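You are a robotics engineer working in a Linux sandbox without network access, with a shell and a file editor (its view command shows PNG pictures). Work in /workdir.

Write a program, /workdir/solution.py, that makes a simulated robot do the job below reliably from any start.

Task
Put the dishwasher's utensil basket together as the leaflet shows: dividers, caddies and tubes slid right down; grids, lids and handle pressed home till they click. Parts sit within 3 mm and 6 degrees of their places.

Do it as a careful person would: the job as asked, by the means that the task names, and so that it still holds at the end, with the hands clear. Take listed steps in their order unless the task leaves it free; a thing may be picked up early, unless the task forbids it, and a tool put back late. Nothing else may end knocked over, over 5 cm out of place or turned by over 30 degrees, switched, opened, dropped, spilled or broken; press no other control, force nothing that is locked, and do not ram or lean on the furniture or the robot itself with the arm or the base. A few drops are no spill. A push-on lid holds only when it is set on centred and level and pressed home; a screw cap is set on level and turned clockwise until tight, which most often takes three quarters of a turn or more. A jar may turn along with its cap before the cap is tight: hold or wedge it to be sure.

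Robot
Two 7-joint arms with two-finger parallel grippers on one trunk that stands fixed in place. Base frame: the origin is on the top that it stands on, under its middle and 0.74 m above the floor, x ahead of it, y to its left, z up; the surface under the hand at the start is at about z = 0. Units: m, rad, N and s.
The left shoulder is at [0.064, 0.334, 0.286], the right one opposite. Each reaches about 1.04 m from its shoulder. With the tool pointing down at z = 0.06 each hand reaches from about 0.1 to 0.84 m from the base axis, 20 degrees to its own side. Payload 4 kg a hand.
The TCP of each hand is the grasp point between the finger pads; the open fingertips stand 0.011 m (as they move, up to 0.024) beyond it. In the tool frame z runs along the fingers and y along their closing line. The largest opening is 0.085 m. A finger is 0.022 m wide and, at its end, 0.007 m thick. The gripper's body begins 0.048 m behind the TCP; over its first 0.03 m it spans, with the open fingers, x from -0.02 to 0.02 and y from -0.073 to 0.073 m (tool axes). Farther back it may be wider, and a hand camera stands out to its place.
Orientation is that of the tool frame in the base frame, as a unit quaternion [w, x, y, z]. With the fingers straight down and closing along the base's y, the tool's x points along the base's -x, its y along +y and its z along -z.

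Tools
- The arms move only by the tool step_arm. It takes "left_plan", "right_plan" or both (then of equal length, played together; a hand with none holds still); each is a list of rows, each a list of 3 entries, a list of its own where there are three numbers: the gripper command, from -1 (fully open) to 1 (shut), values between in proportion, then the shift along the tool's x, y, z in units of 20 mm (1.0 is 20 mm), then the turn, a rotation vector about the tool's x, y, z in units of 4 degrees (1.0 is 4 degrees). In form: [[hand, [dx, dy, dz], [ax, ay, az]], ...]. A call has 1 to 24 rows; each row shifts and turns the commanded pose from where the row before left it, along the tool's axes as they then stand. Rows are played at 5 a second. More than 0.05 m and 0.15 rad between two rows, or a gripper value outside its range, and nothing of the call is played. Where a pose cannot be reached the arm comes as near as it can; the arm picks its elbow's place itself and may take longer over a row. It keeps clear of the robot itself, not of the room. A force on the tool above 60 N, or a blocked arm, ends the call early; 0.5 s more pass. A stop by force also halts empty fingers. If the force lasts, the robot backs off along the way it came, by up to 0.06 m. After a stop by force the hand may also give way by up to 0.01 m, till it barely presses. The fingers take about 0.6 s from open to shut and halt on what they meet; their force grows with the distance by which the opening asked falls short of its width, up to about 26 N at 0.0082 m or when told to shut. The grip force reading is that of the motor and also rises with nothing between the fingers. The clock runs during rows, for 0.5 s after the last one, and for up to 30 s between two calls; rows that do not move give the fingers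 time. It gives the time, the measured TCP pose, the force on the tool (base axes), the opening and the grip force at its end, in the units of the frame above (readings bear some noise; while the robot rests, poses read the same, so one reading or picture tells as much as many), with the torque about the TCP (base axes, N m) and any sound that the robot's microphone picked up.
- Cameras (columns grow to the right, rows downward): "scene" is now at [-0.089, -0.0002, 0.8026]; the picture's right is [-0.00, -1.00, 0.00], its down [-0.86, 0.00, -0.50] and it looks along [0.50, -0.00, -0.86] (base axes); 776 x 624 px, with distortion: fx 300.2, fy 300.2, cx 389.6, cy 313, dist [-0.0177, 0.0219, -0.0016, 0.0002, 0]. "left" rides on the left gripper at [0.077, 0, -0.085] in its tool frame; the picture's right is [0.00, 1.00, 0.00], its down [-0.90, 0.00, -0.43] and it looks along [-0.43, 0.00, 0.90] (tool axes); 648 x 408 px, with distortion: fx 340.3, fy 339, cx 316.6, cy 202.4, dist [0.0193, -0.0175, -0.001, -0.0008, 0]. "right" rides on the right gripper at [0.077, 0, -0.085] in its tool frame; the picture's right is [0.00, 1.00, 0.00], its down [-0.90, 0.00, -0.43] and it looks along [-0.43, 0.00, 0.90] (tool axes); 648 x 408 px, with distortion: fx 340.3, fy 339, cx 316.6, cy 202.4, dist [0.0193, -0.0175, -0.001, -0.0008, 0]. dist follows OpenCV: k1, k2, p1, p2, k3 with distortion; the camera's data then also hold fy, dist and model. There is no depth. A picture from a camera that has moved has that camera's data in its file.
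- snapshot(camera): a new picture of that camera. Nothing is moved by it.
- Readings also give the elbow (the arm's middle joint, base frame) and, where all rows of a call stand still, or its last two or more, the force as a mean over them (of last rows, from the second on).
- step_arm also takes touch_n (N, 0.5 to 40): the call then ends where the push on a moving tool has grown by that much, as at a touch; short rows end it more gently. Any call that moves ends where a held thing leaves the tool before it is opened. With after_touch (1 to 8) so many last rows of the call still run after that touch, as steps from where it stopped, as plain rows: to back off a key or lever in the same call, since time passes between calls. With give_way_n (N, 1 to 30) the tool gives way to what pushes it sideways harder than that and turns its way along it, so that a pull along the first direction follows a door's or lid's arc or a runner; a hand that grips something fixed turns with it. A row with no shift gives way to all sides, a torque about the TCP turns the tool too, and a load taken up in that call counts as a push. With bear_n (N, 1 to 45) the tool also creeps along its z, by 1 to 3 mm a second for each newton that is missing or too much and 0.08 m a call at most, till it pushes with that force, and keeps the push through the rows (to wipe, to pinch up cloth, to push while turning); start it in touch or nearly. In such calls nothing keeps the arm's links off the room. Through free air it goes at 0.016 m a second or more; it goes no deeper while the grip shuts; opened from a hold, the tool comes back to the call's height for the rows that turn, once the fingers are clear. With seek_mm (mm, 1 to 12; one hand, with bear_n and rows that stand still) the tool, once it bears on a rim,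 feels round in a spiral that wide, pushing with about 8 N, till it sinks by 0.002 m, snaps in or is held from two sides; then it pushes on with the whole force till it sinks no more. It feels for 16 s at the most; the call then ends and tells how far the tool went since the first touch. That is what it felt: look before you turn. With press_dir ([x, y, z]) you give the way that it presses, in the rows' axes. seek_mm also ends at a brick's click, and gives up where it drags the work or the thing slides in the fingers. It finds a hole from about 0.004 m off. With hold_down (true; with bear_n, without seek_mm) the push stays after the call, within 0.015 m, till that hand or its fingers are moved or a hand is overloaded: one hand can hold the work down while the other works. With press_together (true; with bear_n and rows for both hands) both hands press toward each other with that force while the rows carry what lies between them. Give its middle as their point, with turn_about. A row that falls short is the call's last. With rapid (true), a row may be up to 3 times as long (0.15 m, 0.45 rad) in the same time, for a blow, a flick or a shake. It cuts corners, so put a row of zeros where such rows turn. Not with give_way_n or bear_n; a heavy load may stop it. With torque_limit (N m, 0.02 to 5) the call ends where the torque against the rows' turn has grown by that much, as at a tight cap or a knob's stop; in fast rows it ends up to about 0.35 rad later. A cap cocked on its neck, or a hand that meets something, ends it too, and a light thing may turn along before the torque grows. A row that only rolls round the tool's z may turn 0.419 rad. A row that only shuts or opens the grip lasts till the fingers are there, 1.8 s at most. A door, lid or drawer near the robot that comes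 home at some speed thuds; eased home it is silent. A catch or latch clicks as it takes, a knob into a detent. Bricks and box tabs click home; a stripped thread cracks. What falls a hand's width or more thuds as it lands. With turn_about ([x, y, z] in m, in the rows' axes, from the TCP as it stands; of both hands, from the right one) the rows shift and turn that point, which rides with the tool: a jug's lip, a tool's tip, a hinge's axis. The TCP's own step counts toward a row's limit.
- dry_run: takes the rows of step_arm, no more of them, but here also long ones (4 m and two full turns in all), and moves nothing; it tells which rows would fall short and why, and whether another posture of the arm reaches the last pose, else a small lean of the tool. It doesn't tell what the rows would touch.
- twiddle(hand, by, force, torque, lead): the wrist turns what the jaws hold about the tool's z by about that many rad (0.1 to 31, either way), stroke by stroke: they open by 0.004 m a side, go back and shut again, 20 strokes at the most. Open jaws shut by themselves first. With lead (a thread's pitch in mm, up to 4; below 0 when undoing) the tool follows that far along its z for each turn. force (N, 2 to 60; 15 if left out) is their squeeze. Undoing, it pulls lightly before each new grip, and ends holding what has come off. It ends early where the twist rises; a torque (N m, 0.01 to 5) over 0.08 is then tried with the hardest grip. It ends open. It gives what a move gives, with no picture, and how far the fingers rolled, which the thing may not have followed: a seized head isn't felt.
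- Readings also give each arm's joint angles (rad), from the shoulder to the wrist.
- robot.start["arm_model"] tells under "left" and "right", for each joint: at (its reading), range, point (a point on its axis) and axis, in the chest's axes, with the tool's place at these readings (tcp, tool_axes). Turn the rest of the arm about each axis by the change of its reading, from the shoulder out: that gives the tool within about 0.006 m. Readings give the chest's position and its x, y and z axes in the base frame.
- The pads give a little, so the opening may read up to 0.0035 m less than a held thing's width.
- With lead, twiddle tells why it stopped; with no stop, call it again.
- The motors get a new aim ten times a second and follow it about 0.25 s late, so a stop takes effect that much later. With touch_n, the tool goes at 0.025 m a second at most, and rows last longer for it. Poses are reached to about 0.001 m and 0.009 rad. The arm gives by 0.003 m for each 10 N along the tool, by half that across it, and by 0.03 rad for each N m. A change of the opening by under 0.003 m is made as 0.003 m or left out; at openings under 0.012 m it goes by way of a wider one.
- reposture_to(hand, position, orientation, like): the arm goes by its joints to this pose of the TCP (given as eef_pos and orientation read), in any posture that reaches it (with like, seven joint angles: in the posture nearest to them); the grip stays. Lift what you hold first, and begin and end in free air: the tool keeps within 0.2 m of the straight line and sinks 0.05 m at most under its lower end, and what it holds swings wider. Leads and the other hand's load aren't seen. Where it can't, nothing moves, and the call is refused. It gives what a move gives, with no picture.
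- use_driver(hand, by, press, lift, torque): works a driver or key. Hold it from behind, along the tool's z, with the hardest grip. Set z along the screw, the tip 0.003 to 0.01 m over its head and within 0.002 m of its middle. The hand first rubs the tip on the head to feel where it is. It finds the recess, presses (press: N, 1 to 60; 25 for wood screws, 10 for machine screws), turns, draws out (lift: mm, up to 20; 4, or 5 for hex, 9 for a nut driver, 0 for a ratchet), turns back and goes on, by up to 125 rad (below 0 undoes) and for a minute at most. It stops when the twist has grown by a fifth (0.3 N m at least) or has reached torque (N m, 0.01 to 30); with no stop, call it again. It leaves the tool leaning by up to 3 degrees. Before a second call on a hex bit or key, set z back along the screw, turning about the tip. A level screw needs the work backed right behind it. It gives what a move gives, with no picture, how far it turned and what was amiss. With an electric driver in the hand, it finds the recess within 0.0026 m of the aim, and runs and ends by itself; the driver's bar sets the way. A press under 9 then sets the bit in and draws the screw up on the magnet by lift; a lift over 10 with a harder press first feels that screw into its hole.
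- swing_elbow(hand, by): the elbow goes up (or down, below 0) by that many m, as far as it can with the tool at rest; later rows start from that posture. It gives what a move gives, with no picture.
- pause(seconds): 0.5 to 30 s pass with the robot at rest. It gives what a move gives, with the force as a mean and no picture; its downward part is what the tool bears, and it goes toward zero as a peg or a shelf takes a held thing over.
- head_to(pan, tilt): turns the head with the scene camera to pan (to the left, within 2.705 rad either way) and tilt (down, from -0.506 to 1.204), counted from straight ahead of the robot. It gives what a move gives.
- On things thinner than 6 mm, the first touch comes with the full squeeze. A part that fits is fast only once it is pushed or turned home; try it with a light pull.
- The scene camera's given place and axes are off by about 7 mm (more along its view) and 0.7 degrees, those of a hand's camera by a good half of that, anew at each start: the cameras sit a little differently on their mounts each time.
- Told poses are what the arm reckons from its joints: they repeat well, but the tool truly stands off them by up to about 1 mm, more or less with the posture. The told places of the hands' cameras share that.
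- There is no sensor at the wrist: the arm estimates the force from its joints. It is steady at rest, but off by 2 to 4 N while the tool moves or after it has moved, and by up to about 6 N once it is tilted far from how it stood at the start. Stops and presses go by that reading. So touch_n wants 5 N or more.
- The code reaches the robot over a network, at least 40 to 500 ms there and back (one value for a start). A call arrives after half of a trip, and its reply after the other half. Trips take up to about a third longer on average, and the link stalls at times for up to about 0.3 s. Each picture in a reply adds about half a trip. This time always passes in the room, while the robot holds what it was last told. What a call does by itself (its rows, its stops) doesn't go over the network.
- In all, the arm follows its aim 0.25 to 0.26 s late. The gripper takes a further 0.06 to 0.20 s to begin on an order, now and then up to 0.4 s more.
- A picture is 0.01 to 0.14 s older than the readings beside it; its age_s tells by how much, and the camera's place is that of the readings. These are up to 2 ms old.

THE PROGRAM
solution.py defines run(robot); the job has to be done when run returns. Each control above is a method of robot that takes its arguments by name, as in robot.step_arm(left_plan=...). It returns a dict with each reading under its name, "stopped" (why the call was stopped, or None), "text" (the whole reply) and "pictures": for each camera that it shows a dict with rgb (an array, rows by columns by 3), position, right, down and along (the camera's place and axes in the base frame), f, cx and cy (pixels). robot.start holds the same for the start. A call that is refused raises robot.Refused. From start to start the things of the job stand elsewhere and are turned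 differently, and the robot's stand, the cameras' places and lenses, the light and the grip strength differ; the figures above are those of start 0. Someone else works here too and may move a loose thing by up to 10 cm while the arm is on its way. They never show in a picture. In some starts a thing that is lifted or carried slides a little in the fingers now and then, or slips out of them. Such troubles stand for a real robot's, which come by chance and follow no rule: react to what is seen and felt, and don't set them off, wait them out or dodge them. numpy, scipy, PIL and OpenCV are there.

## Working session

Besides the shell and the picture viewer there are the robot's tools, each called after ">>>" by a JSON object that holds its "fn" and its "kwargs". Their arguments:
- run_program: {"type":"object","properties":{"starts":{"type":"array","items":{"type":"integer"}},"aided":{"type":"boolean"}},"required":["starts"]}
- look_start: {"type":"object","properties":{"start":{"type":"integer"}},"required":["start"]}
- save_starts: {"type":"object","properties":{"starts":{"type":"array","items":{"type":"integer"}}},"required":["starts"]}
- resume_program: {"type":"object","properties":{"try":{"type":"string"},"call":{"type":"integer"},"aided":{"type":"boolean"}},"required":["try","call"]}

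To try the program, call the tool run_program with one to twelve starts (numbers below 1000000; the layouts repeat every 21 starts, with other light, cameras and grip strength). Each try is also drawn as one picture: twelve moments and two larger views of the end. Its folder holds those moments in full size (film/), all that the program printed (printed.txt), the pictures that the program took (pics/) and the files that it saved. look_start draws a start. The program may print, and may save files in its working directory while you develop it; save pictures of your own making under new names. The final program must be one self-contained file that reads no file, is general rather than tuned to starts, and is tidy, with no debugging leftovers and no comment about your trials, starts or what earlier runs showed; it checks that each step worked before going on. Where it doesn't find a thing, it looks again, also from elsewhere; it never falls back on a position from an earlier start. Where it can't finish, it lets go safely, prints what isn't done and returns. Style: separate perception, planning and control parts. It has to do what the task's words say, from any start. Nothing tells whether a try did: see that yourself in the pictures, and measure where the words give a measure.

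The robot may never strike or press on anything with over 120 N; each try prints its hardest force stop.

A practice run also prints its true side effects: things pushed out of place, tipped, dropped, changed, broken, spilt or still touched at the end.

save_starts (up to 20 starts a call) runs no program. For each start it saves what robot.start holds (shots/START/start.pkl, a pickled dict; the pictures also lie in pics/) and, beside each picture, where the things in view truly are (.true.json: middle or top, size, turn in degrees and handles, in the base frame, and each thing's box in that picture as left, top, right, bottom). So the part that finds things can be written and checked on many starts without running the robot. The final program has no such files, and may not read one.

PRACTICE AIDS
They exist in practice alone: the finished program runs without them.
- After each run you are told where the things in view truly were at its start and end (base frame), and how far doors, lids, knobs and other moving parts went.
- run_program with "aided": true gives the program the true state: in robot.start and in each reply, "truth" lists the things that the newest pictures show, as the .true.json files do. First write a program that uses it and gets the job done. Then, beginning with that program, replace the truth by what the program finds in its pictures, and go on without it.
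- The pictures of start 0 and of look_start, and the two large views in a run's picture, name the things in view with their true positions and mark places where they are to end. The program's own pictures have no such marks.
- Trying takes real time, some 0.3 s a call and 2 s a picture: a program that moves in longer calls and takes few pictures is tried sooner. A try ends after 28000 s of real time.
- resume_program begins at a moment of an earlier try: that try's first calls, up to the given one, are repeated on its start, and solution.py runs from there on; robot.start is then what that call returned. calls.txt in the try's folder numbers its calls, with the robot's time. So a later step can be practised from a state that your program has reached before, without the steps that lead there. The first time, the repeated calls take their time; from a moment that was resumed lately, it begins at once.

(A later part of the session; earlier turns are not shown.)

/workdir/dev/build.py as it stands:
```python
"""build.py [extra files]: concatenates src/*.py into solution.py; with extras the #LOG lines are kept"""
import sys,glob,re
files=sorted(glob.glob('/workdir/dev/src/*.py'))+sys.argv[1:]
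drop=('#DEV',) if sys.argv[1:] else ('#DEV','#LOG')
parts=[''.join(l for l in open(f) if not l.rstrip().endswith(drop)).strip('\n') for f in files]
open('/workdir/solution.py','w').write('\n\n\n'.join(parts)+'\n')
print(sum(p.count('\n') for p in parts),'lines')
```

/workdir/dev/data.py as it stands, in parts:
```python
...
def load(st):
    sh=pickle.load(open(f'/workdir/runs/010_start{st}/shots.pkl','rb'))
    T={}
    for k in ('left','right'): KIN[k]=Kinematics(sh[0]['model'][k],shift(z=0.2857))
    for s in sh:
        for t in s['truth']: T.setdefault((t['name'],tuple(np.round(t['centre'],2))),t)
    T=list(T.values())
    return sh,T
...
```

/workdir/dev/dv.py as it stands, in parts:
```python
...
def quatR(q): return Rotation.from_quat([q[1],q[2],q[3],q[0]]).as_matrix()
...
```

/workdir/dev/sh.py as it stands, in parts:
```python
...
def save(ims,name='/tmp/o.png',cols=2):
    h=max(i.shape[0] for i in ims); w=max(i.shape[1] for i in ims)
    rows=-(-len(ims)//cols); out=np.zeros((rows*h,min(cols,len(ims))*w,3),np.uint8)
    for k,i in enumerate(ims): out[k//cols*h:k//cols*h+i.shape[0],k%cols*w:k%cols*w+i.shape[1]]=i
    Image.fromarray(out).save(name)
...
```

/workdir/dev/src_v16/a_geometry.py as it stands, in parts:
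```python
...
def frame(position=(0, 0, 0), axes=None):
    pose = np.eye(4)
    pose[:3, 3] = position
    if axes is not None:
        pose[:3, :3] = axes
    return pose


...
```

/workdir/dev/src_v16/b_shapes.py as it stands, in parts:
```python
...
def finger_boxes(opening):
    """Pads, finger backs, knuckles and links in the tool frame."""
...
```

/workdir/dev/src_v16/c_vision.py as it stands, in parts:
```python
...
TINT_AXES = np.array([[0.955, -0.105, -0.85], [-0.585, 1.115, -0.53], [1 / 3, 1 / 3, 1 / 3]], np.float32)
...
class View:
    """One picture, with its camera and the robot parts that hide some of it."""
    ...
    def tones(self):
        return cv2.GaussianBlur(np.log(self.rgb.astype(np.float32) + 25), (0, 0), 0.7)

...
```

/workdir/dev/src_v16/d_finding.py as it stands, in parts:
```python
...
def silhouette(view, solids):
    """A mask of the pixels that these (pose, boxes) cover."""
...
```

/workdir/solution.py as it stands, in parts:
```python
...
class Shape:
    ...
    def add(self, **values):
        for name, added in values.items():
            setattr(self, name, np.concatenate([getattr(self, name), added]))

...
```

```bash
cd /workdir/dev; cat src/g_routes.py src/h_ways.py
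```

```text
from f_world import *  #DEV


# ======================================================================
# Planning: keeping clear
# ======================================================================

CARRY_HEIGHT = 0.135


class Solid:
    """Boxes at a pose, and the room to leave around them."""

    def __init__(self, pose, boxes, margin=0.0):
        self.pose, self.boxes, self.margin = pose, np.reshape(boxes, (-1, 2, 3)), margin
        middles = apply(pose, self.boxes.mean(1))
        halves = (self.boxes[:, 1] - self.boxes[:, 0]) / 2 @ np.abs(pose[:3, :3]).T
        self.low, self.high = (middles - halves).min(0), (middles + halves).max(0)

    def gap(self, other):
        return separation(self.pose, self.boxes, other.pose, other.boxes)

    def meets(self, other, extra=0.0):
        margin = self.margin + other.margin + extra
        return max((self.low - other.high).max(), (other.low - self.high).max()) < margin and self.gap(other) < margin


def clear(solids, obstacles, extra=0.0):
    return not any(solid.meets(obstacle, extra) for solid in solids for obstacle in obstacles)


TABLE = Solid(np.eye(4), block(2000, 2000, (-50, 0)), 1 * MM)
MAST = Solid(np.eye(4), block((-130, 70), 45, (0, 850)), 8 * MM)
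UNSURVEYED = [Solid(np.eye(4), block(2000, 2000, (0, 170))), Solid(np.eye(4), block((630, 2000), 2000, (0, 270)))]


def hand_solids(arm, tool, opening=None):
    """The hand and what it holds; with an opening given, the empty hand."""
    solids = [Solid(tool, hand_boxes(arm.opening if opening is None else opening))]
    if arm.load and opening is None:
        solids.append(Solid(tool @ arm.held, arm.load.shape.bounds))
    return solids


def arm_solids(arm, joints, opening=None, margin=0.0):
    solids = [Solid(*link) for link in arm.kinematics.links(joints)]
    solids += hand_solids(arm, arm.kinematics.forward(joints)[0], opening)
    for solid in solids:
        solid.margin = margin
    return solids


def base_solid(arm):
    return Solid(frame(arm.kinematics.shoulder * (1, 1, 0)), block(46, 46, (0, 335)), 10 * MM)


def park_pose(arm):
    side = np.sign(arm.kinematics.shoulder[1])
    return shift(0.27, 0.6 * side, 0.41 if arm.load else 0.31) @ turn(z=-side * 130 * DEG) @ DOWN


def look_pose(arm, target, azimuth, elevation, distance):
    """The tool's pose that has its camera look at the target from this direction, past the fingers."""
    eye = target + distance * rotation((0, 0, azimuth)) @ rotation((0, -elevation, 0))[:, 0]
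    return frame(eye) @ turn(z=azimuth + np.pi) @ turn(y=elevation - 70 * DEG) @ DOWN @ frame(-arm.camera[:3, 3])


def swing_legs(kinematics, start, end):
    """A swing cut into legs in which the tool keeps near the straight line."""
    places = np.array([kinematics.forward(joints)[0][:3, 3] for joints in np.linspace(start, end, 9)])
    straying = np.linalg.norm(places - np.linspace(places[0], places[-1], 9), axis=1).max()
    if straying < 0.18 and places[:, 2].min() > places[[0, -1], 2].min() - 0.04:
        return [end]
    return swing_legs(kinematics, start, (start + end) / 2) + swing_legs(kinematics, (start + end) / 2, end)


class Space:
    """Where the arms can be and go."""

    def __init__(self, world, arms):
        self.world, self.arms = world, arms
        self.unknown = UNSURVEYED
        self.random = np.random.default_rng(0)

    def other(self, arm):
        return next(other for other in self.arms if other is not arm)

    def thing_solids(self, without=()):
        held = [arm.load for arm in self.arms]
        solids = [Solid(body.pose, body.shape.hull, 2.5 * MM) for body in self.world.things
                  if body not in without and body not in held]
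        for leaflet in self.world.loose(LEAFLET):
            behind = frame(leaflet.pose[:3, 3]) @ turn(z=heading(leaflet.pose))
            solids += [Solid(leaflet.pose, block((0, 60), 210, (0, 297)), 6 * MM),
                       Solid(behind, block((190, 900), 2000, (0, 2000)))]
        return solids

    def obstacles(self, arm, without=(), parked=False, berth=25 * MM):
        """All that the arm has to keep clear of; the other arm where it is, or parked."""
        other = self.other(arm)
        joints = other.kinematics.solve(park_pose(other)) if parked else other.joints
        return [TABLE, MAST, base_solid(other), *arm_solids(other, joints, margin=berth),
                *self.unknown, *self.thing_solids(without)]

    @staticmethod
    def stands_clear(arm, joints, obstacles, opening=None, extra=0.0, own_base=None):
        solids = arm_solids(arm, joints, opening)
        return clear(solids, obstacles, extra) and clear(solids[2:], [own_base or base_solid(arm), solids[0]], extra)

    def reachable(self, arm, pose, obstacles):
        joints = arm.kinematics.solve(pose)
        return joints is not None and self.stands_clear(arm, joints, obstacles, extra=8 * MM)

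    def effort(self, arm, poses, obstacles, opening=None):
        """How awkward it is for the arm to go through these poses; infinite if it can't."""
        joints, worst = None, 0.0
        for pose in poses:
            joints = arm.kinematics.solve(pose, joints)
            if joints is None or not self.stands_clear(arm, joints, obstacles, opening):
                return np.inf
            tightness = 10 * max(0.0, 0.15 - arm.kinematics.room(joints)) + 4 * max(0.0, 0.9 - abs(joints[3]))
            worst = max(worst, tightness + 3 * abs(joints[2]))
        return worst

    @staticmethod
    def raised(arm, pose, near=None):
        """The pose moved up till the hand and its load are at carrying height, or as far as it reaches."""
        for rise in np.arange(CARRY_HEIGHT - min(solid.low[2] for solid in hand_solids(arm, pose)), 1 * MM, -10 * MM):
            if arm.kinematics.solve(shift(z=rise) @ pose, near) is not None:
                return shift(z=rise) @ pose
        return pose

    def goes_straight(self, arm, goal):
        obstacles = self.obstacles(arm, berth=2 * MM)
        postures = [arm.kinematics.solve(blend(arm.aim, goal, share), arm.joints) for share in (0.25, 0.5, 0.75, 1)]
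        return all(joints is not None and self.stands_clear(arm, joints, obstacles) for joints in postures)

    def route(self, arm, goal):
        """Postures to swing through, the last of them at the goal; None if no way is found."""
        start, end = arm.joints, arm.kinematics.solve(goal)
        obstacles, base, solids = list(map(copy, self.obstacles(arm))), base_solid(arm), arm_solids(arm, start)
        for solid, obstacle in (*product(solids, obstacles), *product(solids[2:], [base])):
            if solid.meets(obstacle):
                obstacle.margin = solid.gap(obstacle)

        def is_free(joints):
            way_gone = min(np.abs(joints - start).max(), np.abs(joints - end).max())
            extra = min(40 * MM * way_gone - 2 * MM, 10 * MM)
            return self.stands_clear(arm, joints, obstacles, extra=extra, own_base=base)

        def joins(first, second):
            count = 2 + int(np.abs(second - first).max() / 0.04)
            return all(map(is_free, self.random.permutation(np.linspace(first, second, count))))

        if end is None or not is_free(end):
            return None
        path = [start, end] if joins(start, end) else self.detour(arm, start, end, is_free, joins)
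        return path and [leg for ends in zip(path, path[1:]) for leg in swing_legs(arm.kinematics, *ends)]

    def detour(self, arm, start, end, is_free, joins, count=300):
        """Grows paths from both ends through postures near the direct swing, till they meet."""
        noise = self.random.normal(0, (0.5, 0.3, 0.15, 0.4, 0.3, 0.4, 0.5), (count, 7))
        shares = self.random.uniform(0, 1, (count, 1))
        trees = [[start]], [[end]]
        for via in start + shares * (end - start) + noise * np.linspace(0.2, 1.6, count)[:, None]:
            if arm.kinematics.room(via) < 0.04 or not is_free(via):
                continue
            nearest = [[root, *sorted(rest, key=lambda path: np.abs(path[-1] - via).max())[:2]]
                       for root, *rest in trees]
            paths = [next(([*path, via] for path in tried if joins(path[-1], via)), None) for tried in nearest]
            if all(paths):
                return paths[0] + paths[1][-2::-1]
            for tree, path in zip(trees, paths):
                tree += [path] if path else []
        return None

    def viewpoint(self, arm, target, azimuth, elevation, distance):
        """A pose from which the arm's camera sees the target from about this direction, or None."""
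        obstacles = self.obstacles(arm)
        changes = sorted(product((0, 15, -15, 30, -30, 45, -45), (0, 10, -10, 20)), key=np.linalg.norm)
        poses = (look_pose(arm, target, azimuth + aside * DEG, elevation + higher * DEG, distance)
                 for aside, higher in changes)
        return next((pose for pose in poses if self.reachable(arm, pose, obstacles)), None)

    def watch_poses(self, arm, points, lowest):
        """Poses from which this arm's camera sees the points while the other hand works down to `lowest`."""
        worker = self.other(arm)
        blockers = [*self.thing_solids(), Solid(worker.pose, hand_boxes(worker.opening))]
        closing, options = np.arctan2(*worker.pose[1::-1, 1]), []
        for turned, elevation, distance in product(np.radians(range(0, 360, 15)), (32, 42), (0.3, 0.37)):
            pose = look_pose(arm, points.mean(0), closing + turned, elevation * DEG, distance)
            eye = (pose @ arm.camera)[:3, 3]
            hidden = np.any([hidden_by(solid.boxes, apply(inverse(solid.pose), eye),
                                       apply(inverse(solid.pose), points), 1 * MM) for solid in blockers], axis=0)
            own_side = unit(eye - points.mean(0)) @ unit(arm.kinematics.shoulder - worker.kinematics.shoulder)
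            cost = hidden.mean() + 0.4 * np.sin(turned) ** 2 - 0.15 * own_side + elevation / 200 + distance
            if hidden.mean() < 0.7:
                options.append((cost, pose))
        obstacles = self.obstacles(arm)
        for share in (0.5, 1):
            joints = worker.kinematics.solve(blend(worker.pose, lowest, share), worker.joints)
            obstacles += [] if joints is None else arm_solids(worker, joints, margin=25 * MM)
        options.sort(key=lambda option: option[0])
        return (pose for _, pose in options if self.reachable(arm, pose, obstacles))

    def openness(self, spots, others):
        """How good these places on the table are to work at: with room around them, and before the robot."""
        solids = [*others, MAST, *map(base_solid, self.arms)]
        room = np.min([box_distance(apply(inverse(solid.pose), spots + UP * height), solid.boxes)
                       for solid in solids for height in (8 * MM, 40 * MM)], axis=0)
        return np.minimum(room, 0.1) - 0.25 * np.linalg.norm(spots - (0.28, 0.04, 0), axis=1)

    def open_spots(self, without):
        spots, others = lattice_of(0.03, 0.15, 0.3, 0) + (0.3, 0, 0), self.thing_solids(without)
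        if self.world.basket not in without:
            others.append(Solid(self.world.basket.pose, block(165, (-80, 50), (0, 100))))
        return spots[np.argsort(-self.openness(spots, others))[:4]]
from g_routes import *  #DEV


# ======================================================================
# Planning: how a part gets to its seat
# ======================================================================

MEETING_PLACE = np.array([0.36, 0.0, 0.27])
POURING_LEAN, POURING_ANGLE = 50, 145      # degrees, of the hand on the basket and of the basket


@dataclass
class Pick:
    arm: object
    part: Body
    grip: Grip
    cost: float


@dataclass
class Placing:
    """Where a held part goes next: into a seat, into the other hand or, with neither, onto the table."""
    goal: np.ndarray        # in the frame of the seat's host, or else in the base frame
    cost: float
    seat: Seat = None
    taking: Grip = None


def cheapest(options):
    return min((option for option in options if option and option.cost < np.inf),
               key=lambda option: option.cost, default=None)


def approach(pose, grip):
    """Poses of the tool on its way off a thing at this pose, with the grip opened."""
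    away = unit(pose[:3, :3] @ grip.retreat)
    poses = [frame(away * distance) @ pose @ grip.pose for distance in (0 if grip.seating else 3.5 * MM, 0.03, 0.07)]
    return [*poses, shift(z=0.06) @ poses[-1]]


class Planner:
    def __init__(self, world, space):
        self.world, self.space = world, space
        self.failed = []        # poses of the tool at which something went wrong

    def failures_at(self, tool, reach=8 * MM, turned=8 * DEG):
        gaps = [gap_between(tool, pose) for pose in self.failed]
        return sum(distance < reach and angle < turned for distance, angle in gaps)

    def forget_failures_near(self, point):
        self.failed = [pose for pose in self.failed if np.linalg.norm(pose[:3, 3] - point) > 60 * MM]

    def picks(self, part, grips):
        """The ways to take hold of the part with these grips."""
        itself = [Solid(part.pose, part.shape.hull, 0.3 * MM)]
        around = [TABLE, *self.space.thing_solids([part])]
        obstacles = {arm: self.space.obstacles(arm, [part], parked=True) for arm in self.space.arms}
        for grip in grips:
            poses = approach(part.pose, grip)
            if not (clear([Solid(poses[0], finger_boxes(grip.width))], around)
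                    and clear((Solid(pose, hand_boxes(grip.opening)) for pose in poses), itself)):
                continue
            ways = []
            for arm in self.space.arms:
                across = 1.5 * (part.middle[1] * arm.kinematics.shoulder[1] < -0.03)
                effort = self.space.effort(arm, poses, obstacles[arm], grip.opening)
                ways += [Pick(arm, part, grip, grip.cost + across + effort)] if effort < np.inf else []
            yield from sorted(ways, key=lambda way: way.cost)

    def direct_pick(self, part, seats):
        """The best way to take the part straight to one of the seats, or None."""
        ways = []
        for pick in self.picks(part, seating_grips(part.shape)):
            if not ways or pick.cost < cheapest(ways).cost:
                seating = self.seating(pick.arm, part, pick.grip, seats)
                setbacks = 3 * self.failures_at(part.pose @ pick.grip.pose)
                ways += [replace(pick, cost=pick.cost + seating.cost + setbacks)] if seating else []
        return cheapest(ways)

    def best_pick(self, parts, seats):
        """A pick that leads to a seat, at once or by a second grip; failing that, one that moves a part."""
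        direct, fallback = cheapest(self.direct_pick(part, seats) for part in parts), None
        if direct:
            return direct
        for part in sorted(parts, key=is_upright):
            if self.failures_at(frame(part.middle), 50 * MM, np.pi) > 1:
                continue
            grips = [grip for grip in pinches(part) if not self.failures_at(part.pose @ grip.pose, 20 * MM)]
            fallback = fallback or next(self.picks(part, grips), None)
            useful = (grip for grip in grips if self.stands_up(part, grip) or any(self.takings(part, grip)))
            for pick in islice(self.picks(part, useful), 30):
                if self.onward(pick.arm, part, pick.grip, seats):
                    return pick
        return fallback

    def onward(self, arm, part, grip, seats):
        """What brings a part that is held like this nearer to a seat, or None."""
        seating = self.seating(arm, part, grip, seats)
        if seating or grip.changes > 2:
            return seating
        return self.stopover(arm, part, grip, seats) or self.handover(arm, part, grip, seats)

    def seating(self, arm, part, grip, seats):
        if not grip.seating:
            return None
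        obstacles, ways = self.space.obstacles(arm, [part], parked=True), []
        loose = self.space.thing_solids([part, *self.world.assembly])
        for seat, way in product(seats, HANDLING[part.shape].turns):
            goal = seat.pose @ way
            pose = self.world.host(seat).pose @ goal
            if not clear([Solid(pose, part.shape.bounds + [0 * UP, UP])], loose, -4 * MM):
                continue
            effort = self.space.effort(arm, approach(pose, grip), obstacles, grip.width + 10 * MM)
            camera_outward = part.shape is LID and (goal @ grip.pose)[0, 0] > 0
            failures = self.failures_at(pose @ grip.pose)
            ways += [Placing(goal, effort + 2 * camera_outward + 3 * failures, seat)] if failures < 2 else []
        return cheapest(ways)

    @staticmethod
    def stands_up(part, grip):
        """Whether the part can be stood on the table from this grip."""
        return not HANDLING[part.shape].plate and Solid(grip.pose, hand_boxes(grip.opening)).low[2] > 1 * MM

    def effort_to_leave(self, arm, grip, goal, obstacles):
        """How awkward it is to leave a held thing at this pose."""
        if self.failures_at(goal @ grip.pose, 20 * MM):
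            return np.inf
        return self.space.effort(arm, approach(goal, grip), obstacles, grip.opening)

    def stopover(self, arm, part, grip, seats):
        """Where to stand the part so that it can be taken straight to a seat from there, or None."""
        if not self.stands_up(part, grip):
            return None
        obstacles, start = self.space.obstacles(arm, [part], parked=True), part.pose
        for spot in self.space.open_spots([part]):
            ways = []
            for yaw in range(0, 360, 45):
                part.pose = goal = frame(spot) @ turn(z=yaw * DEG)
                effort = self.effort_to_leave(arm, grip, goal, obstacles)
                if effort < np.inf and clear([Solid(goal, part.shape.bounds)], self.space.thing_solids([part]), 8 * MM):
                    pick = self.direct_pick(part, seats)
                    ways += [Placing(goal, effort + pick.cost)] if pick else []
            part.pose = start
            if ways:
                return cheapest(ways)
        return None

    @staticmethod
    def takings(part, grip):
        """The seating grips that a second hand can take while the first one has this grip."""
        first = [Solid(grip.backed(share), hand_boxes(opening))
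                 for share, opening in ((0, grip.width), (0, grip.opening), (0.5, grip.opening))]
        for taking in seating_grips(part.shape)[:10]:
            *near, far = (Solid(taking.backed(share), hand_boxes(taking.opening)) for share in (0, 0.5, 1, 2))
            if clear(near, first, 8 * MM) and clear([far], first[:1], 26 * MM):
                yield taking

    def handover(self, arm, part, grip, seats):
        """Where in the air the other hand can take the part over and go on to a seat, or None."""
        taker = self.space.other(arm)
        takings = (taking for taking in self.takings(part, grip) if self.seating(taker, part, taking, seats))
        obstacles = {each: self.space.obstacles(each, [part], parked=True) for each in (arm, taker)}
        across = unit(taker.kinematics.shoulder - arm.kinematics.shoulder)
        ways = []
        for taking, axes in product(islice(takings, 2), Rotation.random(1500, 0).as_matrix()):
            giving_way, taking_way = axes @ grip.pose[:3, 2], axes @ taking.pose[:3, 2]
            if max(giving_way[2], taking_way[2]) > 0.15 or unit(giving_way - taking_way) @ across < 0.75:
                continue
            goal = frame(MEETING_PLACE, axes) @ frame(-part.shape.middle)
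            paths = {arm: [goal @ grip.backed(share) for share in (0, 2)],
                     taker: [goal @ taking.backed(share) for share in (0, 1, 2)]}
            effort = sum(self.space.effort(each, paths[each], obstacles[each], WIDEST) for each in paths)
            if effort < np.inf and not self.failures_at(paths[arm][0], 60 * MM, 25 * DEG):
                giving, coming = (arm_solids(each, each.kinematics.solve(paths[each][0]), WIDEST) for each in paths)
                if clear(giving[:2], coming, 40 * MM) and clear(coming[:2], giving, 40 * MM):
                    ways.append(Placing(goal, taking.cost + effort + giving_way[2] + taking_way[2], taking=taking))
        return cheapest(ways)

    def laying(self, arm, part, grip):
        """Where to lay the held part down in the open, as flat as the hand allows; or None."""
        obstacles, rests = self.space.obstacles(arm, [part], parked=True), []
        for roll in np.radians((0, 25, -25, 50, -50)):
            rest = resting(part.shape, frame(axes=(turn(x=roll) @ DOWN @ inverse(grip.pose))[:3, :3]))
            rests.append(shift(z=max(0.0, -Solid(rest @ grip.pose, hand_boxes(grip.width)).low[2])) @ rest)
        rests.sort(key=lambda rest: apply(rest, part.shape.middle)[2])
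        upright = [resting(part.shape)] if grip.seating and self.stands_up(part, grip) else []
        for rest, spot in product([*upright, *rests], self.space.open_spots([part])):
            goals = [frame(spot) @ turn(z=yaw * DEG) @ rest for yaw in range(0, 360, 30)]
            way = cheapest(Placing(goal, self.effort_to_leave(arm, grip, goal, obstacles)) for goal in goals
                           if clear([Solid(goal, part.shape.bounds)], self.space.thing_solids([part])))
            if way:
                return way.goal
        return None

    def dragging(self, part):
        """A pick with shut fingers that drags a part into the open, and the shift to make; or None."""
        others = [Solid(solid.pose, solid.boxes) for solid in (*self.space.thing_solids([part]), MAST)]
        moves = []

        def is_free(move):
            return clear([Solid(frame(move + 3 * MM * UP) @ part.pose, part.shape.hull)], others)

        for direction in (rotation((0, 0, angle))[:, 0] for angle in np.radians(range(0, 360, 15))):
            moves += takewhile(is_free, (direction * length for length in np.arange(10, 160, 10) * MM))
        if not moves:
            return None
        lengths = np.linalg.norm(moves, axis=1).clip(0, 0.1)
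        move = moves[np.argmax(self.space.openness(part.middle * (1, 1, 0) + moves, others) + 0.4 * lengths)]
        grips = []
        for lean, yaw in product((0, 20, -20, 40, -40), range(0, 360, 45)):
            tool = frame(part.middle) @ turn(z=yaw * DEG) @ turn(y=lean * DEG) @ DOWN @ shift(z=-fingertip(0))
            while separation(tool, finger_boxes(20 * MM), part.pose, part.shape.bounds[None]) < 1 * MM:
                tool = shift(z=2 * MM) @ tool
            grips.append(Grip(inverse(part.pose) @ tool, 0.0, part.pose[2, :3] * 50 * MM, abs(lean) / 20))
        for pick in self.picks(part, [grip for grip in grips if not self.failures_at(part.pose @ grip.pose)]):
            if self.can_shift(pick, frame(move) @ part.pose, [part]):
                return pick, move
        return None

    def can_shift(self, pick, goal, without):
        obstacles = self.space.obstacles(pick.arm, without, parked=True)
        return self.effort_to_leave(pick.arm, pick.grip, goal, obstacles) < 2

    def basket_spots(self, near, in_the_way):
        """Poses of the basket, the nearest first, clear of these solids and with room for what will hang on it."""
        world = self.world
        early = {*INNER_PARTS, *(seat.shape for seat in world.next_seats())}
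        others = self.space.thing_solids([*world.assembly, *(part for shape in early for part in world.loose(shape))])
        taken = [(inverse(world.basket.pose) @ body.pose, body.shape.bounds) for body in world.assembly]
        needed = []
        for seat in world.seats:
            if HANDLING[seat.shape].railed and not seat.part:
                grip = seating_grips(seat.shape)[0]
                needed += [(seat.pose, seat.shape.bounds), (seat.pose @ grip.pose, hand_boxes(grip.opening))]
        moves = [(x, y, yaw * DEG) for x, y in lattice_of(5 * MM, 0.12, 0.09) for yaw in (0, 8, -8, 16, -16)]
        moves.sort(key=lambda move: np.hypot(*move[:2]) + 0.12 * abs(move[2]))
        for extra, (x, y, yaw) in [(1.5 * MM, moves[0]), *product((7 * MM, 2 * MM), moves)]:
            pose = shift(x, y) @ near @ turn(z=yaw) if x or y or yaw else near
            if all(clear((Solid(pose @ place, boxes) for place, boxes in room), obstacles, extra)
                   for room, obstacles in ((taken, in_the_way), (needed, others))):
                yield pose

    def basket_slide(self, in_the_way):
        """A pick with which to slide the basket to where it has room, and that pose; None if it may stay."""
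        basket, assembly = self.world.basket, self.world.assembly
        if next(self.basket_spots(basket.pose, in_the_way), basket.pose) is basket.pose:
            return None
        goal = next(self.basket_spots(basket.pose, in_the_way + self.space.thing_solids(assembly)), None)
        grips = [grip for grip in pinches(basket, leans=[0])
                 if abs(grip.pose[1, 1]) > 0.9 and not self.failures_at(basket.pose @ grip.pose, 25 * MM, np.pi)]
        return next(((pick, goal) for pick in self.picks(basket, grips)
                     if goal is not None and self.can_shift(pick, goal, assembly)), None)

    def basket_return(self, arm, place):
        """Where to stand the held basket: at that place, unless something lies there now."""
        pick, spots = Pick(arm, arm.load, arm.grip, 0.0), self.basket_spots(place, self.space.thing_solids())
        return next((pose for pose in islice(spots, 200) if self.can_shift(pick, pose, [])), place)

    def pouring(self):
        """A pick of the basket, a spot on the table and the tool's poses that tip it out there; or None."""
        basket = self.world.basket
        grips = [grip for grip in pinches(basket, leans=(POURING_LEAN, -POURING_LEAN))
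                 if abs(grip.pose[1, 1]) > 0.9 and not self.failures_at(basket.pose @ grip.pose, 35 * MM, np.pi)]
        picks, spots = list(islice(self.picks(basket, grips), 24)), self.space.open_spots([basket])
        for height, pick in product((25 * MM, 60 * MM, 100 * MM), picks):
            obstacles, ways = self.space.obstacles(pick.arm, [basket], parked=True), []
            around = [*obstacles, base_solid(pick.arm)]
            for spot, yaw in product(spots, range(0, 360, 20)):
                poses = pouring_poses(frame(spot + UP * height) @ turn(z=yaw * DEG), np.sign(pick.grip.pose[0, 2]))
                tools = [pose @ pick.grip.pose for pose in poses]
                if (clear((Solid(pose, basket.shape.bounds) for pose in poses[::-1]), around, 10 * MM)
                        and not self.failures_at(tools[0], 60 * MM, 30 * DEG)):
                    ways.append((self.space.effort(pick.arm, tools, obstacles, pick.grip.width), spot, tools))
            effort, spot, tools = min(ways, key=lambda way: way[0], default=(np.inf, None, None))
            if effort < np.inf:
                return pick, spot, tools
        return None


def pouring_poses(spot, end):
    """Poses that tip the basket over its end (1 or -1) towards the spot's x, and then draw it off."""
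    lip, poses = np.array([end * BASKET.bounds[1, 0], 0, BASKET.bounds[1, 2]]), []
    for angle in np.radians(np.linspace(POURING_LEAN, POURING_ANGLE, 8)):
        tipped = turn(y=angle) @ turn(z=np.pi * (end < 0)) @ frame(-lip)
        height = np.interp(angle, (POURING_LEAN * DEG, np.pi / 2), (80 * MM, 0))
        poses.append(spot @ shift(z=height - Solid(tipped, BASKET.bounds).low[2]) @ tipped)
    return [*poses, poses[-1] @ shift(z=-90 * MM)]
```

```bash
cd /workdir/dev; python3 build.py; python3 lint.py; grep -n -i -E "trial|start[s ]|earlier run|debug|note\(|LOG|pickle|open\(" /workdir/solution.py | cut -c1-140 | head -50; awk 'length>120' /workdir/solution.py | wc -l; cat > check.py <<'EOF'
"""reads 'truly, at the end' lines on stdin; prints each part's offset from its seat"""
import sys,re,numpy as np
SEATS={'basket divider':[(s*52,0,52,0,180) for s in (1,-1)],'spoon grid':[(s*26,0,105,0,180) for s in (1,-1)],'fork grid':[(s*78,0,105,0,180) for s in (1,-1)],
 'side caddy':[(131,0,35,0,360),(-131,0,35,180,360)],'caddy lid':[(s*134.7,0,75,0,180) for s in (1,-1)],'chopstick tube':[(s*52,-61.7,40,-90,360) for s in (1,-1)],'basket handle':[(0,0,82,0,180)]}
for line in sys.stdin:
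    T=[(n.strip(),np.array(eval(p))*1e3,float(y)) for n,p,y in re.findall(r'([a-z ]+) middle (\[.*?\]), turned (-?[\d.]+)',line)]
    if not T: continue
    _,b,yaw=T[0]; c,s=np.cos(np.radians(yaw)),np.sin(np.radians(yaw)); R=np.array([[c,-s,0],[s,c,0],[0,0,1]]); o=b*(1,1,0)+R@(0,3.6,0)
    worst=[];used=set()
    for n,p,y in T:
        if n in SEATS:
            l=R.T@(p-o); k=min(range(len(SEATS[n])),key=lambda k:np.linalg.norm(l-SEATS[n][k][:3])); S=SEATS[n][k]; used.add((n,k))
            worst.append((np.linalg.norm(l-S[:3]),abs((y-yaw-S[3]+S[4]/2)%S[4]-S[4]/2),n))
    print(line.split()[0],len(used),'of 13 seats; worst %.1f mm (%s), %.0f deg'%(max(worst)[0],max(worst)[2],max(w[1] for w in worst)))
EOF
python3 check.py <<'EOF'
128 : utensil basket middle [0.419, 0.055, 0.05], turned 65.0 degrees; basket divider middle [0.438, 0.104, 0.052], turned -115.0 degrees; side caddy middle [0.471, 0.175, 0.035], turned 65.0 degrees; chopstick tube middle [0.494, 0.078, 0.04], turned -25.0 degrees; basket divider middle [0.393, 0.009, 0.052], turned -115.0 degrees; side caddy middle [0.361, -0.062, 0.035], turned -114.0 degrees; chopstick tube middle [0.45, -0.016, 0.04], turned -25.0 degrees; caddy lid middle [0.472, 0.179, 0.075], turned -115.0 degrees; fork grid middle [0.383, -0.014, 0.105], turned -115.0 degrees; spoon grid middle [0.405, 0.033, 0.105], turned 65.0 degrees; caddy lid middle [0.36, -0.066, 0.075], turned 66.0 degrees; fork grid middle [0.448, 0.128, 0.105], turned 65.0 degrees; spoon grid middle [0.426, 0.08, 0.105], turned 65.0 degrees; basket handle middle [0.415, 0.057, 0.082], turned -115.0 degrees
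EOF
```

```text
2992 lines
unused def __len__
unused local search row
unused local search row
unused local detour tree
unused local detour tree
['open']
379:# Spans of warmth, greenness and brightness, all from the logarithms of red, green and blue.
398:    return (np.log(smooth / gains + 10) @ TINT_AXES.T).transpose(2, 0, 1)
459:        return cv2.GaussianBlur(np.log(self.rgb.astype(np.float32) + 25), (0, 0), 0.7)
489:        depth = cv2.morphologyEx(brightness, cv2.MORPH_BLACKHAT, cv2.getStructuringElement(cv2.MORPH_ELLIPSE, (13, 13)))
625:    starts = {item: item.pose for item in (*plays, *views)}
656:                body.pose = play.motion() @ starts[body]
658:                view.pose = starts[view]
683:            trial = Body(body.shape, pose)
684:            edges = Edges(view, trial, others, main_only, most=160)
685:            faces = face_places(view, trial, others, most=80)
757:    return (0.73, 0.9) * np.median(np.log(pixels + 0.5) @ TINT_AXES[:2].T, axis=0) - (0.03, 0.02)
943:    trial = Body(BASKET, shift(*errors[:2]) @ basket.pose)
946:    rest = fit(views, {trial: Play(trial.pose, STANDING)}, view_spread=[REGISTERED] * len(views),
948:    if np.mean([agreement([view], trial)[0] for view in views]) < 0.62:
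950:    basket.pose = trial.pose
992:        trial = Body(part.shape, pose)
993:        merit = fit_alone(views, trial, rest, in_hand_spread(part), CALIBRATED, (3, 3, 2), tool)
994:        return merit + agreement(views, trial, rest, True)[0] - doubt, merit, trial.pose
997:        trial = Body(part.shape, pose)
998:        poses = [spun(trial, tool[:3, 1] * angle * DEG) for angle in angles]
1000:        scores = sum(search(views, trial, poses, shifts, step, rest, main_only) for main_only in (True, False))
1019:        trial = Body(part.shape, shift(z=height) @ home)
1020:        merit = fit_alone(views, trial, rest, (1 * MM, 1 * MM, 1.5 * MM) + (0.02,) * 3, REGISTERED)
1021:        results.append((merit + agreement(views, trial, rest, True)[0], merit, trial.pose))
1067:    patch = cv2.morphologyEx(likeness, cv2.MORPH_CLOSE, cv2.getStructuringElement(cv2.MORPH_ELLIPSE, (15, 15)))
1140:             if np.abs(np.log(np.abs(axes) @ sides / sides)).max() < 0.25 and (shape is CADDY or axes[:, 0].sum() > 0)]
1225:    centres, sizes = centres[small], np.log(stats[small, cv2.CC_STAT_AREA])
1291:               key=lambda trial: quality(views, trial, others) + agreement(views, trial, others, True)[0]
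1292:               + min(0.0, clearance(trial, others)) / (30 * MM))
1662:    return swing_legs(kinematics, start, (start + end) / 2) + swing_legs(kinematics, (start + end) / 2, end)
1753:        for via in start + shares * (end - start) + noise * np.linspace(0.2, 1.6, count)[:, None]:
1938:        obstacles, start = self.space.obstacles(arm, [part], parked=True), part.pose
2164:            start = poses[-1]
2507:            distance, angle = gap_between(start @ grip.pose, body.pose @ grip.pose)
2627:        start = basket.pose
0
128 13 of 13 seats; worst 1.3 mm (caddy lid), 1 deg
```

>>> {"fn": "save_starts", "kwargs": {"starts": [1008,1009,1010,1011,1012,1013,1014,1015,1016,1017,1018,1019,1020,1021,1022,1023,1024,1025,1026,1027]}}

```text
shots/1008: start.pkl, pics/000_scene.true.json, pics/000_right.true.json, pics/000_left.true.json
shots/1009: start.pkl, pics/000_scene.true.json, pics/000_right.true.json, pics/000_left.true.json
shots/1010: start.pkl, pics/000_scene.true.json, pics/000_right.true.json, pics/000_left.true.json
shots/1011: start.pkl, pics/000_scene.true.json, pics/000_right.true.json, pics/000_left.true.json
shots/1012: start.pkl, pics/000_scene.true.json, pics/000_right.true.json, pics/000_left.true.json
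shots/1013: start.pkl, pics/000_scene.true.json, pics/000_right.true.json, pics/000_left.true.json
shots/1014: start.pkl, pics/000_scene.true.json, pics/000_right.true.json, pics/000_left.true.json
shots/1015: start.pkl, pics/000_scene.true.json, pics/000_right.true.json, pics/000_left.true.json
shots/1016: start.pkl, pics/000_scene.true.json, pics/000_right.true.json, pics/000_left.true.json
shots/1017: start.pkl, pics/000_scene.true.json, pics/000_right.true.json, pics/000_left.true.json
shots/1018: start.pkl, pics/000_scene.true.json, pics/000_right.true.json, pics/000_left.true.json
shots/1019: start.pkl, pics/000_scene.true.json, pics/000_right.true.json, pics/000_left.true.json
shots/1020: start.pkl, pics/000_scene.true.json, pics/000_right.true.json, pics/000_left.true.json
shots/1021: start.pkl, pics/000_scene.true.json, pics/000_right.true.json, pics/000_left.true.json
shots/1022: start.pkl, pics/000_scene.true.json, pics/000_right.true.json, pics/000_left.true.json
shots/1023: start.pkl, pics/000_scene.true.json, pics/000_right.true.json, pics/000_left.true.json
shots/1024: start.pkl, pics/000_scene.true.json, pics/000_right.true.json, pics/000_left.true.json
shots/1025: start.pkl, pics/000_scene.true.json, pics/000_right.true.json, pics/000_left.true.json
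shots/1026: start.pkl, pics/000_scene.true.json, pics/000_right.true.json, pics/000_left.true.json
shots/1027: start.pkl, pics/000_scene.true.json, pics/000_right.true.json, pics/000_left.true.json
```

```bash
ls /workdir/shots/1008 /workdir/shots/1008/pics; python3 -c "print([n%21 for n in (1008,1027,1028)])"
```

```text
/workdir/shots/1008:
pics
start.pkl

/workdir/shots/1008/pics:
000_left.json
000_left.png
000_left.true.json
000_right.json
000_right.png
000_right.true.json
000_scene.json
000_scene.png
000_scene.true.json
[0, 19, 20]
```

>>> {"fn": "save_starts", "kwargs": {"starts": [1029,1030,1031,1032,1033,1034,1035,1036,1037,1038,1039,1040,1041,1042,1043,1044,1045,1046,1047,1048]}}

```text
shots/1029: start.pkl, pics/000_scene.true.json, pics/000_right.true.json, pics/000_left.true.json
shots/1030: start.pkl, pics/000_scene.true.json, pics/000_right.true.json, pics/000_left.true.json
shots/1031: start.pkl, pics/000_scene.true.json, pics/000_right.true.json, pics/000_left.true.json
shots/1032: start.pkl, pics/000_scene.true.json, pics/000_right.true.json, pics/000_left.true.json
shots/1033: start.pkl, pics/000_scene.true.json, pics/000_right.true.json, pics/000_left.true.json
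shots/1034: start.pkl, pics/000_scene.true.json, pics/000_right.true.json, pics/000_left.true.json
shots/1035: start.pkl, pics/000_scene.true.json, pics/000_right.true.json, pics/000_left.true.json
shots/1036: start.pkl, pics/000_scene.true.json, pics/000_right.true.json, pics/000_left.true.json
shots/1037: start.pkl, pics/000_scene.true.json, pics/000_right.true.json, pics/000_left.true.json
shots/1038: start.pkl, pics/000_scene.true.json, pics/000_right.true.json, pics/000_left.true.json
shots/1039: start.pkl, pics/000_scene.true.json, pics/000_right.true.json, pics/000_left.true.json
shots/1040: start.pkl, pics/000_scene.true.json, pics/000_right.true.json, pics/000_left.true.json
shots/1041: start.pkl, pics/000_scene.true.json, pics/000_right.true.json, pics/000_left.true.json
shots/1042: start.pkl, pics/000_scene.true.json, pics/000_right.true.json, pics/000_left.true.json
shots/1043: start.pkl, pics/000_scene.true.json, pics/000_right.true.json, pics/000_left.true.json
shots/1044: start.pkl, pics/000_scene.true.json, pics/000_right.true.json, pics/000_left.true.json
shots/1045: start.pkl, pics/000_scene.true.json, pics/000_right.true.json, pics/000_left.true.json
shots/1046: start.pkl, pics/000_scene.true.json, pics/000_right.true.json, pics/000_left.true.json
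shots/1047: start.pkl, pics/000_scene.true.json, pics/000_right.true.json, pics/000_left.true.json
shots/1048: start.pkl, pics/000_scene.true.json, pics/000_right.true.json, pics/000_left.true.json
```

>>> {"fn": "save_starts", "kwargs": {"starts": [1050,1051,1052,1053,1054,1055,1056,1057,1058,1059,1060,1061,1062,1063,1064,1065,1066,1067,1068,1069]}}

```text
shots/1050: start.pkl, pics/000_scene.true.json, pics/000_right.true.json, pics/000_left.true.json
shots/1051: start.pkl, pics/000_scene.true.json, pics/000_right.true.json, pics/000_left.true.json
shots/1052: start.pkl, pics/000_scene.true.json, pics/000_right.true.json, pics/000_left.true.json
shots/1053: start.pkl, pics/000_scene.true.json, pics/000_right.true.json, pics/000_left.true.json
shots/1054: start.pkl, pics/000_scene.true.json, pics/000_right.true.json, pics/000_left.true.json
shots/1055: start.pkl, pics/000_scene.true.json, pics/000_right.true.json, pics/000_left.true.json
shots/1056: start.pkl, pics/000_scene.true.json, pics/000_right.true.json, pics/000_left.true.json
shots/1057: start.pkl, pics/000_scene.true.json, pics/000_right.true.json, pics/000_left.true.json
shots/1058: start.pkl, pics/000_scene.true.json, pics/000_right.true.json, pics/000_left.true.json
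shots/1059: start.pkl, pics/000_scene.true.json, pics/000_right.true.json, pics/000_left.true.json
shots/1060: start.pkl, pics/000_scene.true.json, pics/000_right.true.json, pics/000_left.true.json
shots/1061: start.pkl, pics/000_scene.true.json, pics/000_right.true.json, pics/000_left.true.json
shots/1062: start.pkl, pics/000_scene.true.json, pics/000_right.true.json, pics/000_left.true.json
shots/1063: start.pkl, pics/000_scene.true.json, pics/000_right.true.json, pics/000_left.true.json
shots/1064: start.pkl, pics/000_scene.true.json, pics/000_right.true.json, pics/000_left.true.json
shots/1065: start.pkl, pics/000_scene.true.json, pics/000_right.true.json, pics/000_left.true.json
shots/1066: start.pkl, pics/000_scene.true.json, pics/000_right.true.json, pics/000_left.true.json
shots/1067: start.pkl, pics/000_scene.true.json, pics/000_right.true.json, pics/000_left.true.json
shots/1068: start.pkl, pics/000_scene.true.json, pics/000_right.true.json, pics/000_left.true.json
shots/1069: start.pkl, pics/000_scene.true.json, pics/000_right.true.json, pics/000_left.true.json
```

>>> {"fn": "save_starts", "kwargs": {"starts": [1071,1072,1073,1074,1075,1076,1077,1078,1079,1080,1081,1082,1083,1084,1085,1086,1087,1088,1089,1090]}}

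```text
shots/1071: start.pkl, pics/000_scene.true.json, pics/000_right.true.json, pics/000_left.true.json
shots/1072: start.pkl, pics/000_scene.true.json, pics/000_right.true.json, pics/000_left.true.json
shots/1073: start.pkl, pics/000_scene.true.json, pics/000_right.true.json, pics/000_left.true.json
shots/1074: start.pkl, pics/000_scene.true.json, pics/000_right.true.json, pics/000_left.true.json
shots/1075: start.pkl, pics/000_scene.true.json, pics/000_right.true.json, pics/000_left.true.json
shots/1076: start.pkl, pics/000_scene.true.json, pics/000_right.true.json, pics/000_left.true.json
shots/1077: start.pkl, pics/000_scene.true.json, pics/000_right.true.json, pics/000_left.true.json
shots/1078: start.pkl, pics/000_scene.true.json, pics/000_right.true.json, pics/000_left.true.json
shots/1079: start.pkl, pics/000_scene.true.json, pics/000_right.true.json, pics/000_left.true.json
shots/1080: start.pkl, pics/000_scene.true.json, pics/000_right.true.json, pics/000_left.true.json
shots/1081: start.pkl, pics/000_scene.true.json, pics/000_right.true.json, pics/000_left.true.json
shots/1082: start.pkl, pics/000_scene.true.json, pics/000_right.true.json, pics/000_left.true.json
shots/1083: start.pkl, pics/000_scene.true.json, pics/000_right.true.json, pics/000_left.true.json
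shots/1084: start.pkl, pics/000_scene.true.json, pics/000_right.true.json, pics/000_left.true.json
shots/1085: start.pkl, pics/000_scene.true.json, pics/000_right.true.json, pics/000_left.true.json
shots/1086: start.pkl, pics/000_scene.true.json, pics/000_right.true.json, pics/000_left.true.json
shots/1087: start.pkl, pics/000_scene.true.json, pics/000_right.true.json, pics/000_left.true.json
shots/1088: start.pkl, pics/000_scene.true.json, pics/000_right.true.json, pics/000_left.true.json
shots/1089: start.pkl, pics/000_scene.true.json, pics/000_right.true.json, pics/000_left.true.json
shots/1090: start.pkl, pics/000_scene.true.json, pics/000_right.true.json, pics/000_left.true.json
```

>>> {"fn": "save_starts", "kwargs": {"starts": [1092,1093,1094,1095,1096,1097,1098,1099,1100,1101,1102,1103,1104,1105,1106,1107,1108,1109,1110,1111]}}

```text
shots/1092: start.pkl, pics/000_scene.true.json, pics/000_right.true.json, pics/000_left.true.json
shots/1093: start.pkl, pics/000_scene.true.json, pics/000_right.true.json, pics/000_left.true.json
shots/1094: start.pkl, pics/000_scene.true.json, pics/000_right.true.json, pics/000_left.true.json
shots/1095: start.pkl, pics/000_scene.true.json, pics/000_right.true.json, pics/000_left.true.json
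shots/1096: start.pkl, pics/000_scene.true.json, pics/000_right.true.json, pics/000_left.true.json
shots/1097: start.pkl, pics/000_scene.true.json, pics/000_right.true.json, pics/000_left.true.json
shots/1098: start.pkl, pics/000_scene.true.json, pics/000_right.true.json, pics/000_left.true.json
shots/1099: start.pkl, pics/000_scene.true.json, pics/000_right.true.json, pics/000_left.true.json
shots/1100: start.pkl, pics/000_scene.true.json, pics/000_right.true.json, pics/000_left.true.json
shots/1101: start.pkl, pics/000_scene.true.json, pics/000_right.true.json, pics/000_left.true.json
shots/1102: start.pkl, pics/000_scene.true.json, pics/000_right.true.json, pics/000_left.true.json
shots/1103: start.pkl, pics/000_scene.true.json, pics/000_right.true.json, pics/000_left.true.json
shots/1104: start.pkl, pics/000_scene.true.json, pics/000_right.true.json, pics/000_left.true.json
shots/1105: start.pkl, pics/000_scene.true.json, pics/000_right.true.json, pics/000_left.true.json
shots/1106: start.pkl, pics/000_scene.true.json, pics/000_right.true.json, pics/000_left.true.json
shots/1107: start.pkl, pics/000_scene.true.json, pics/000_right.true.json, pics/000_left.true.json
shots/1108: start.pkl, pics/000_scene.true.json, pics/000_right.true.json, pics/000_left.true.json
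shots/1109: start.pkl, pics/000_scene.true.json, pics/000_right.true.json, pics/000_left.true.json
shots/1110: start.pkl, pics/000_scene.true.json, pics/000_right.true.json, pics/000_left.true.json
shots/1111: start.pkl, pics/000_scene.true.json, pics/000_right.true.json, pics/000_left.true.json
```

>>> {"fn": "save_starts", "kwargs": {"starts": [1113,1114,1115,1116,1117,1118,1119,1120,1121,1122,1123,1124,1125,1126,1127,1128,1129,1130,1131,1132]}}

```text
shots/1113: start.pkl, pics/000_scene.true.json, pics/000_right.true.json, pics/000_left.true.json
shots/1114: start.pkl, pics/000_scene.true.json, pics/000_right.true.json, pics/000_left.true.json
shots/1115: start.pkl, pics/000_scene.true.json, pics/000_right.true.json, pics/000_left.true.json
shots/1116: start.pkl, pics/000_scene.true.json, pics/000_right.true.json, pics/000_left.true.json
shots/1117: start.pkl, pics/000_scene.true.json, pics/000_right.true.json, pics/000_left.true.json
shots/1118: start.pkl, pics/000_scene.true.json, pics/000_right.true.json, pics/000_left.true.json
shots/1119: start.pkl, pics/000_scene.true.json, pics/000_right.true.json, pics/000_left.true.json
shots/1120: start.pkl, pics/000_scene.true.json, pics/000_right.true.json, pics/000_left.true.json
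shots/1121: start.pkl, pics/000_scene.true.json, pics/000_right.true.json, pics/000_left.true.json
shots/1122: start.pkl, pics/000_scene.true.json, pics/000_right.true.json, pics/000_left.true.json
shots/1123: start.pkl, pics/000_scene.true.json, pics/000_right.true.json, pics/000_left.true.json
shots/1124: start.pkl, pics/000_scene.true.json, pics/000_right.true.json, pics/000_left.true.json
shots/1125: start.pkl, pics/000_scene.true.json, pics/000_right.true.json, pics/000_left.true.json
shots/1126: start.pkl, pics/000_scene.true.json, pics/000_right.true.json, pics/000_left.true.json
shots/1127: start.pkl, pics/000_scene.true.json, pics/000_right.true.json, pics/000_left.true.json
shots/1128: start.pkl, pics/000_scene.true.json, pics/000_right.true.json, pics/000_left.true.json
shots/1129: start.pkl, pics/000_scene.true.json, pics/000_right.true.json, pics/000_left.true.json
shots/1130: start.pkl, pics/000_scene.true.json, pics/000_right.true.json, pics/000_left.true.json
shots/1131: start.pkl, pics/000_scene.true.json, pics/000_right.true.json, pics/000_left.true.json
shots/1132: start.pkl, pics/000_scene.true.json, pics/000_right.true.json, pics/000_left.true.json
```

```bash
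cd /workdir/dev; cat > cc7.py <<'EOF'
from sh import *
import os
rows=[]
for st in sorted(map(int,os.listdir('/workdir/shots'))):
    d=pickle.load(open(f'/workdir/shots/{st}/start.pkl','rb'))
    for c in ('left','right'):
        v=View(d['pictures'][c],np.eye(4)); T=frame(d[c+'_eef_pos'],quatR(d[c+'_orientation']))
        sil=silhouette(v,[(T,finger_boxes(0.085))]); mask=cv2.erode(sil,np.ones((25,25)))>0
        g=v.rgb.astype(np.float32); sm=cv2.GaussianBlur(g,(0,0),1.5)
        f=np.median(np.log(sm[mask]+.5)@TINT_AXES.T,0)
        grain=1.48*np.median(np.abs((v.tones.mean(2)-cv2.GaussianBlur(v.tones.mean(2),(0,0),2))[mask]))
        y=cv2.GaussianBlur(g.mean(2),(0,0),0.5); gr=lambda a:np.hypot(cv2.Sobel(a,cv2.CV_32F,1,0),cv2.Sobel(a,cv2.CV_32F,0,1))
        g0,g1=gr(y),gr(cv2.GaussianBlur(y,(0,0),1.5)); top=g1>np.quantile(g1,0.99)
        rows.append((st,c=='right',*f,np.log(np.median(g)),(g.max(2)>250).mean(),grain*100,np.median(g0[top]/g1[top]),d['pictures'][c]['f']))
A=np.array(rows); names='st cam warm green fingerbright medbright clipped grain sharp f'.split()
np.set_printoptions(precision=3)
for j in range(2,10):
    o=np.argsort(A[:,j]); print(names[j],np.quantile(A[:,j],[.05,.5,.95]).round(3),'low',[(int(A[i,0]),'lr'[int(A[i,1])],round(A[i,j],2).item()) for i in o[:4]],'high',[(int(A[i,0]),'lr'[int(A[i,1])],round(A[i,j],2).item()) for i in o[-4:]])
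EOF
python3 cc7.py
```

```text
warm [0.061 0.176 0.283] low [(1092, 'l', -0.04), (12, 'r', -0.01), (1086, 'r', 0.02), (16, 'r', 0.02)] high [(1022, 'l', 0.36), (1079, 'l', 0.37), (1038, 'l', 0.37), (1119, 'r', 0.4)]
green [0.011 0.042 0.07 ] low [(1058, 'l', -0.0), (4, 'r', 0.0), (1119, 'r', 0.0), (1016, 'l', 0.01)] high [(1012, 'l', 0.08), (1085, 'r', 0.08), (1128, 'r', 0.08), (1084, 'l', 0.09)]
fingerbright [3.573 3.829 4.064] low [(1048, 'l', 3.46), (1, 'l', 3.48), (1110, 'l', 3.48), (15, 'l', 3.5)] high [(1102, 'r', 4.16), (1095, 'r', 4.17), (1045, 'l', 4.2), (1067, 'r', 4.54)]
medbright [4.442 4.663 4.898] low [(1110, 'l', 4.34), (9, 'l', 4.37), (15, 'l', 4.37), (1073, 'l', 4.38)] high [(1044, 'r', 4.98), (1118, 'r', 5.0), (6, 'r', 5.02), (1095, 'r', 5.02)]
clipped [0. 0. 0.] low [(1083, 'l', 0.0), (1087, 'l', 0.0), (1086, 'r', 0.0), (1086, 'l', 0.0)] high [(1124, 'l', 0.0), (1118, 'r', 0.0), (3, 'l', 0.0), (1039, 'l', 0.02)]
grain [0.94  1.506 2.564] low [(1095, 'r', 0.6), (1062, 'r', 0.75), (1071, 'r', 0.76), (3, 'l', 0.86)] high [(1120, 'l', 2.9), (1042, 'l', 2.94), (1061, 'r', 3.06), (1102, 'r', 3.42)]
sharp [1.483 1.684 1.914] low [(1124, 'r', 1.4), (1027, 'r', 1.4), (1088, 'r', 1.41), (1024, 'r', 1.43)] high [(1010, 'l', 1.96), (1061, 'l', 1.96), (1099, 'l', 1.97), (1092, 'l', 2.03)]
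f [340.3 340.3 340.3] low [(0, 'l', 340.3), (0, 'r', 340.3), (1, 'l', 340.3), (1, 'r', 340.3)] high [(1131, 'l', 340.3), (1131, 'r', 340.3), (1132, 'l', 340.3), (1132, 'r', 340.3)]
```

```bash
cd /workdir/dev; python3 - <<'EOF'
from sh import *
ims=[]
for st,c in ((1067,'right'),(1110,'left'),(1102,'right'),(1124,'right')):
    im=np.ascontiguousarray(pickle.load(open(f'/workdir/shots/{st}/start.pkl','rb'))['pictures'][c]['rgb'][::-1,::-1]); cv2.putText(im,f'{st} {c}',(5,400),0,0.6,(255,0,0),2); ims.append(im)
save(ims)
EOF
cat z_v16.txt; wc -l /tmp/z0.txt /tmp/z1.txt
```

```text
  112 /tmp/z0.txt
   87 /tmp/z1.txt
  199 total
```

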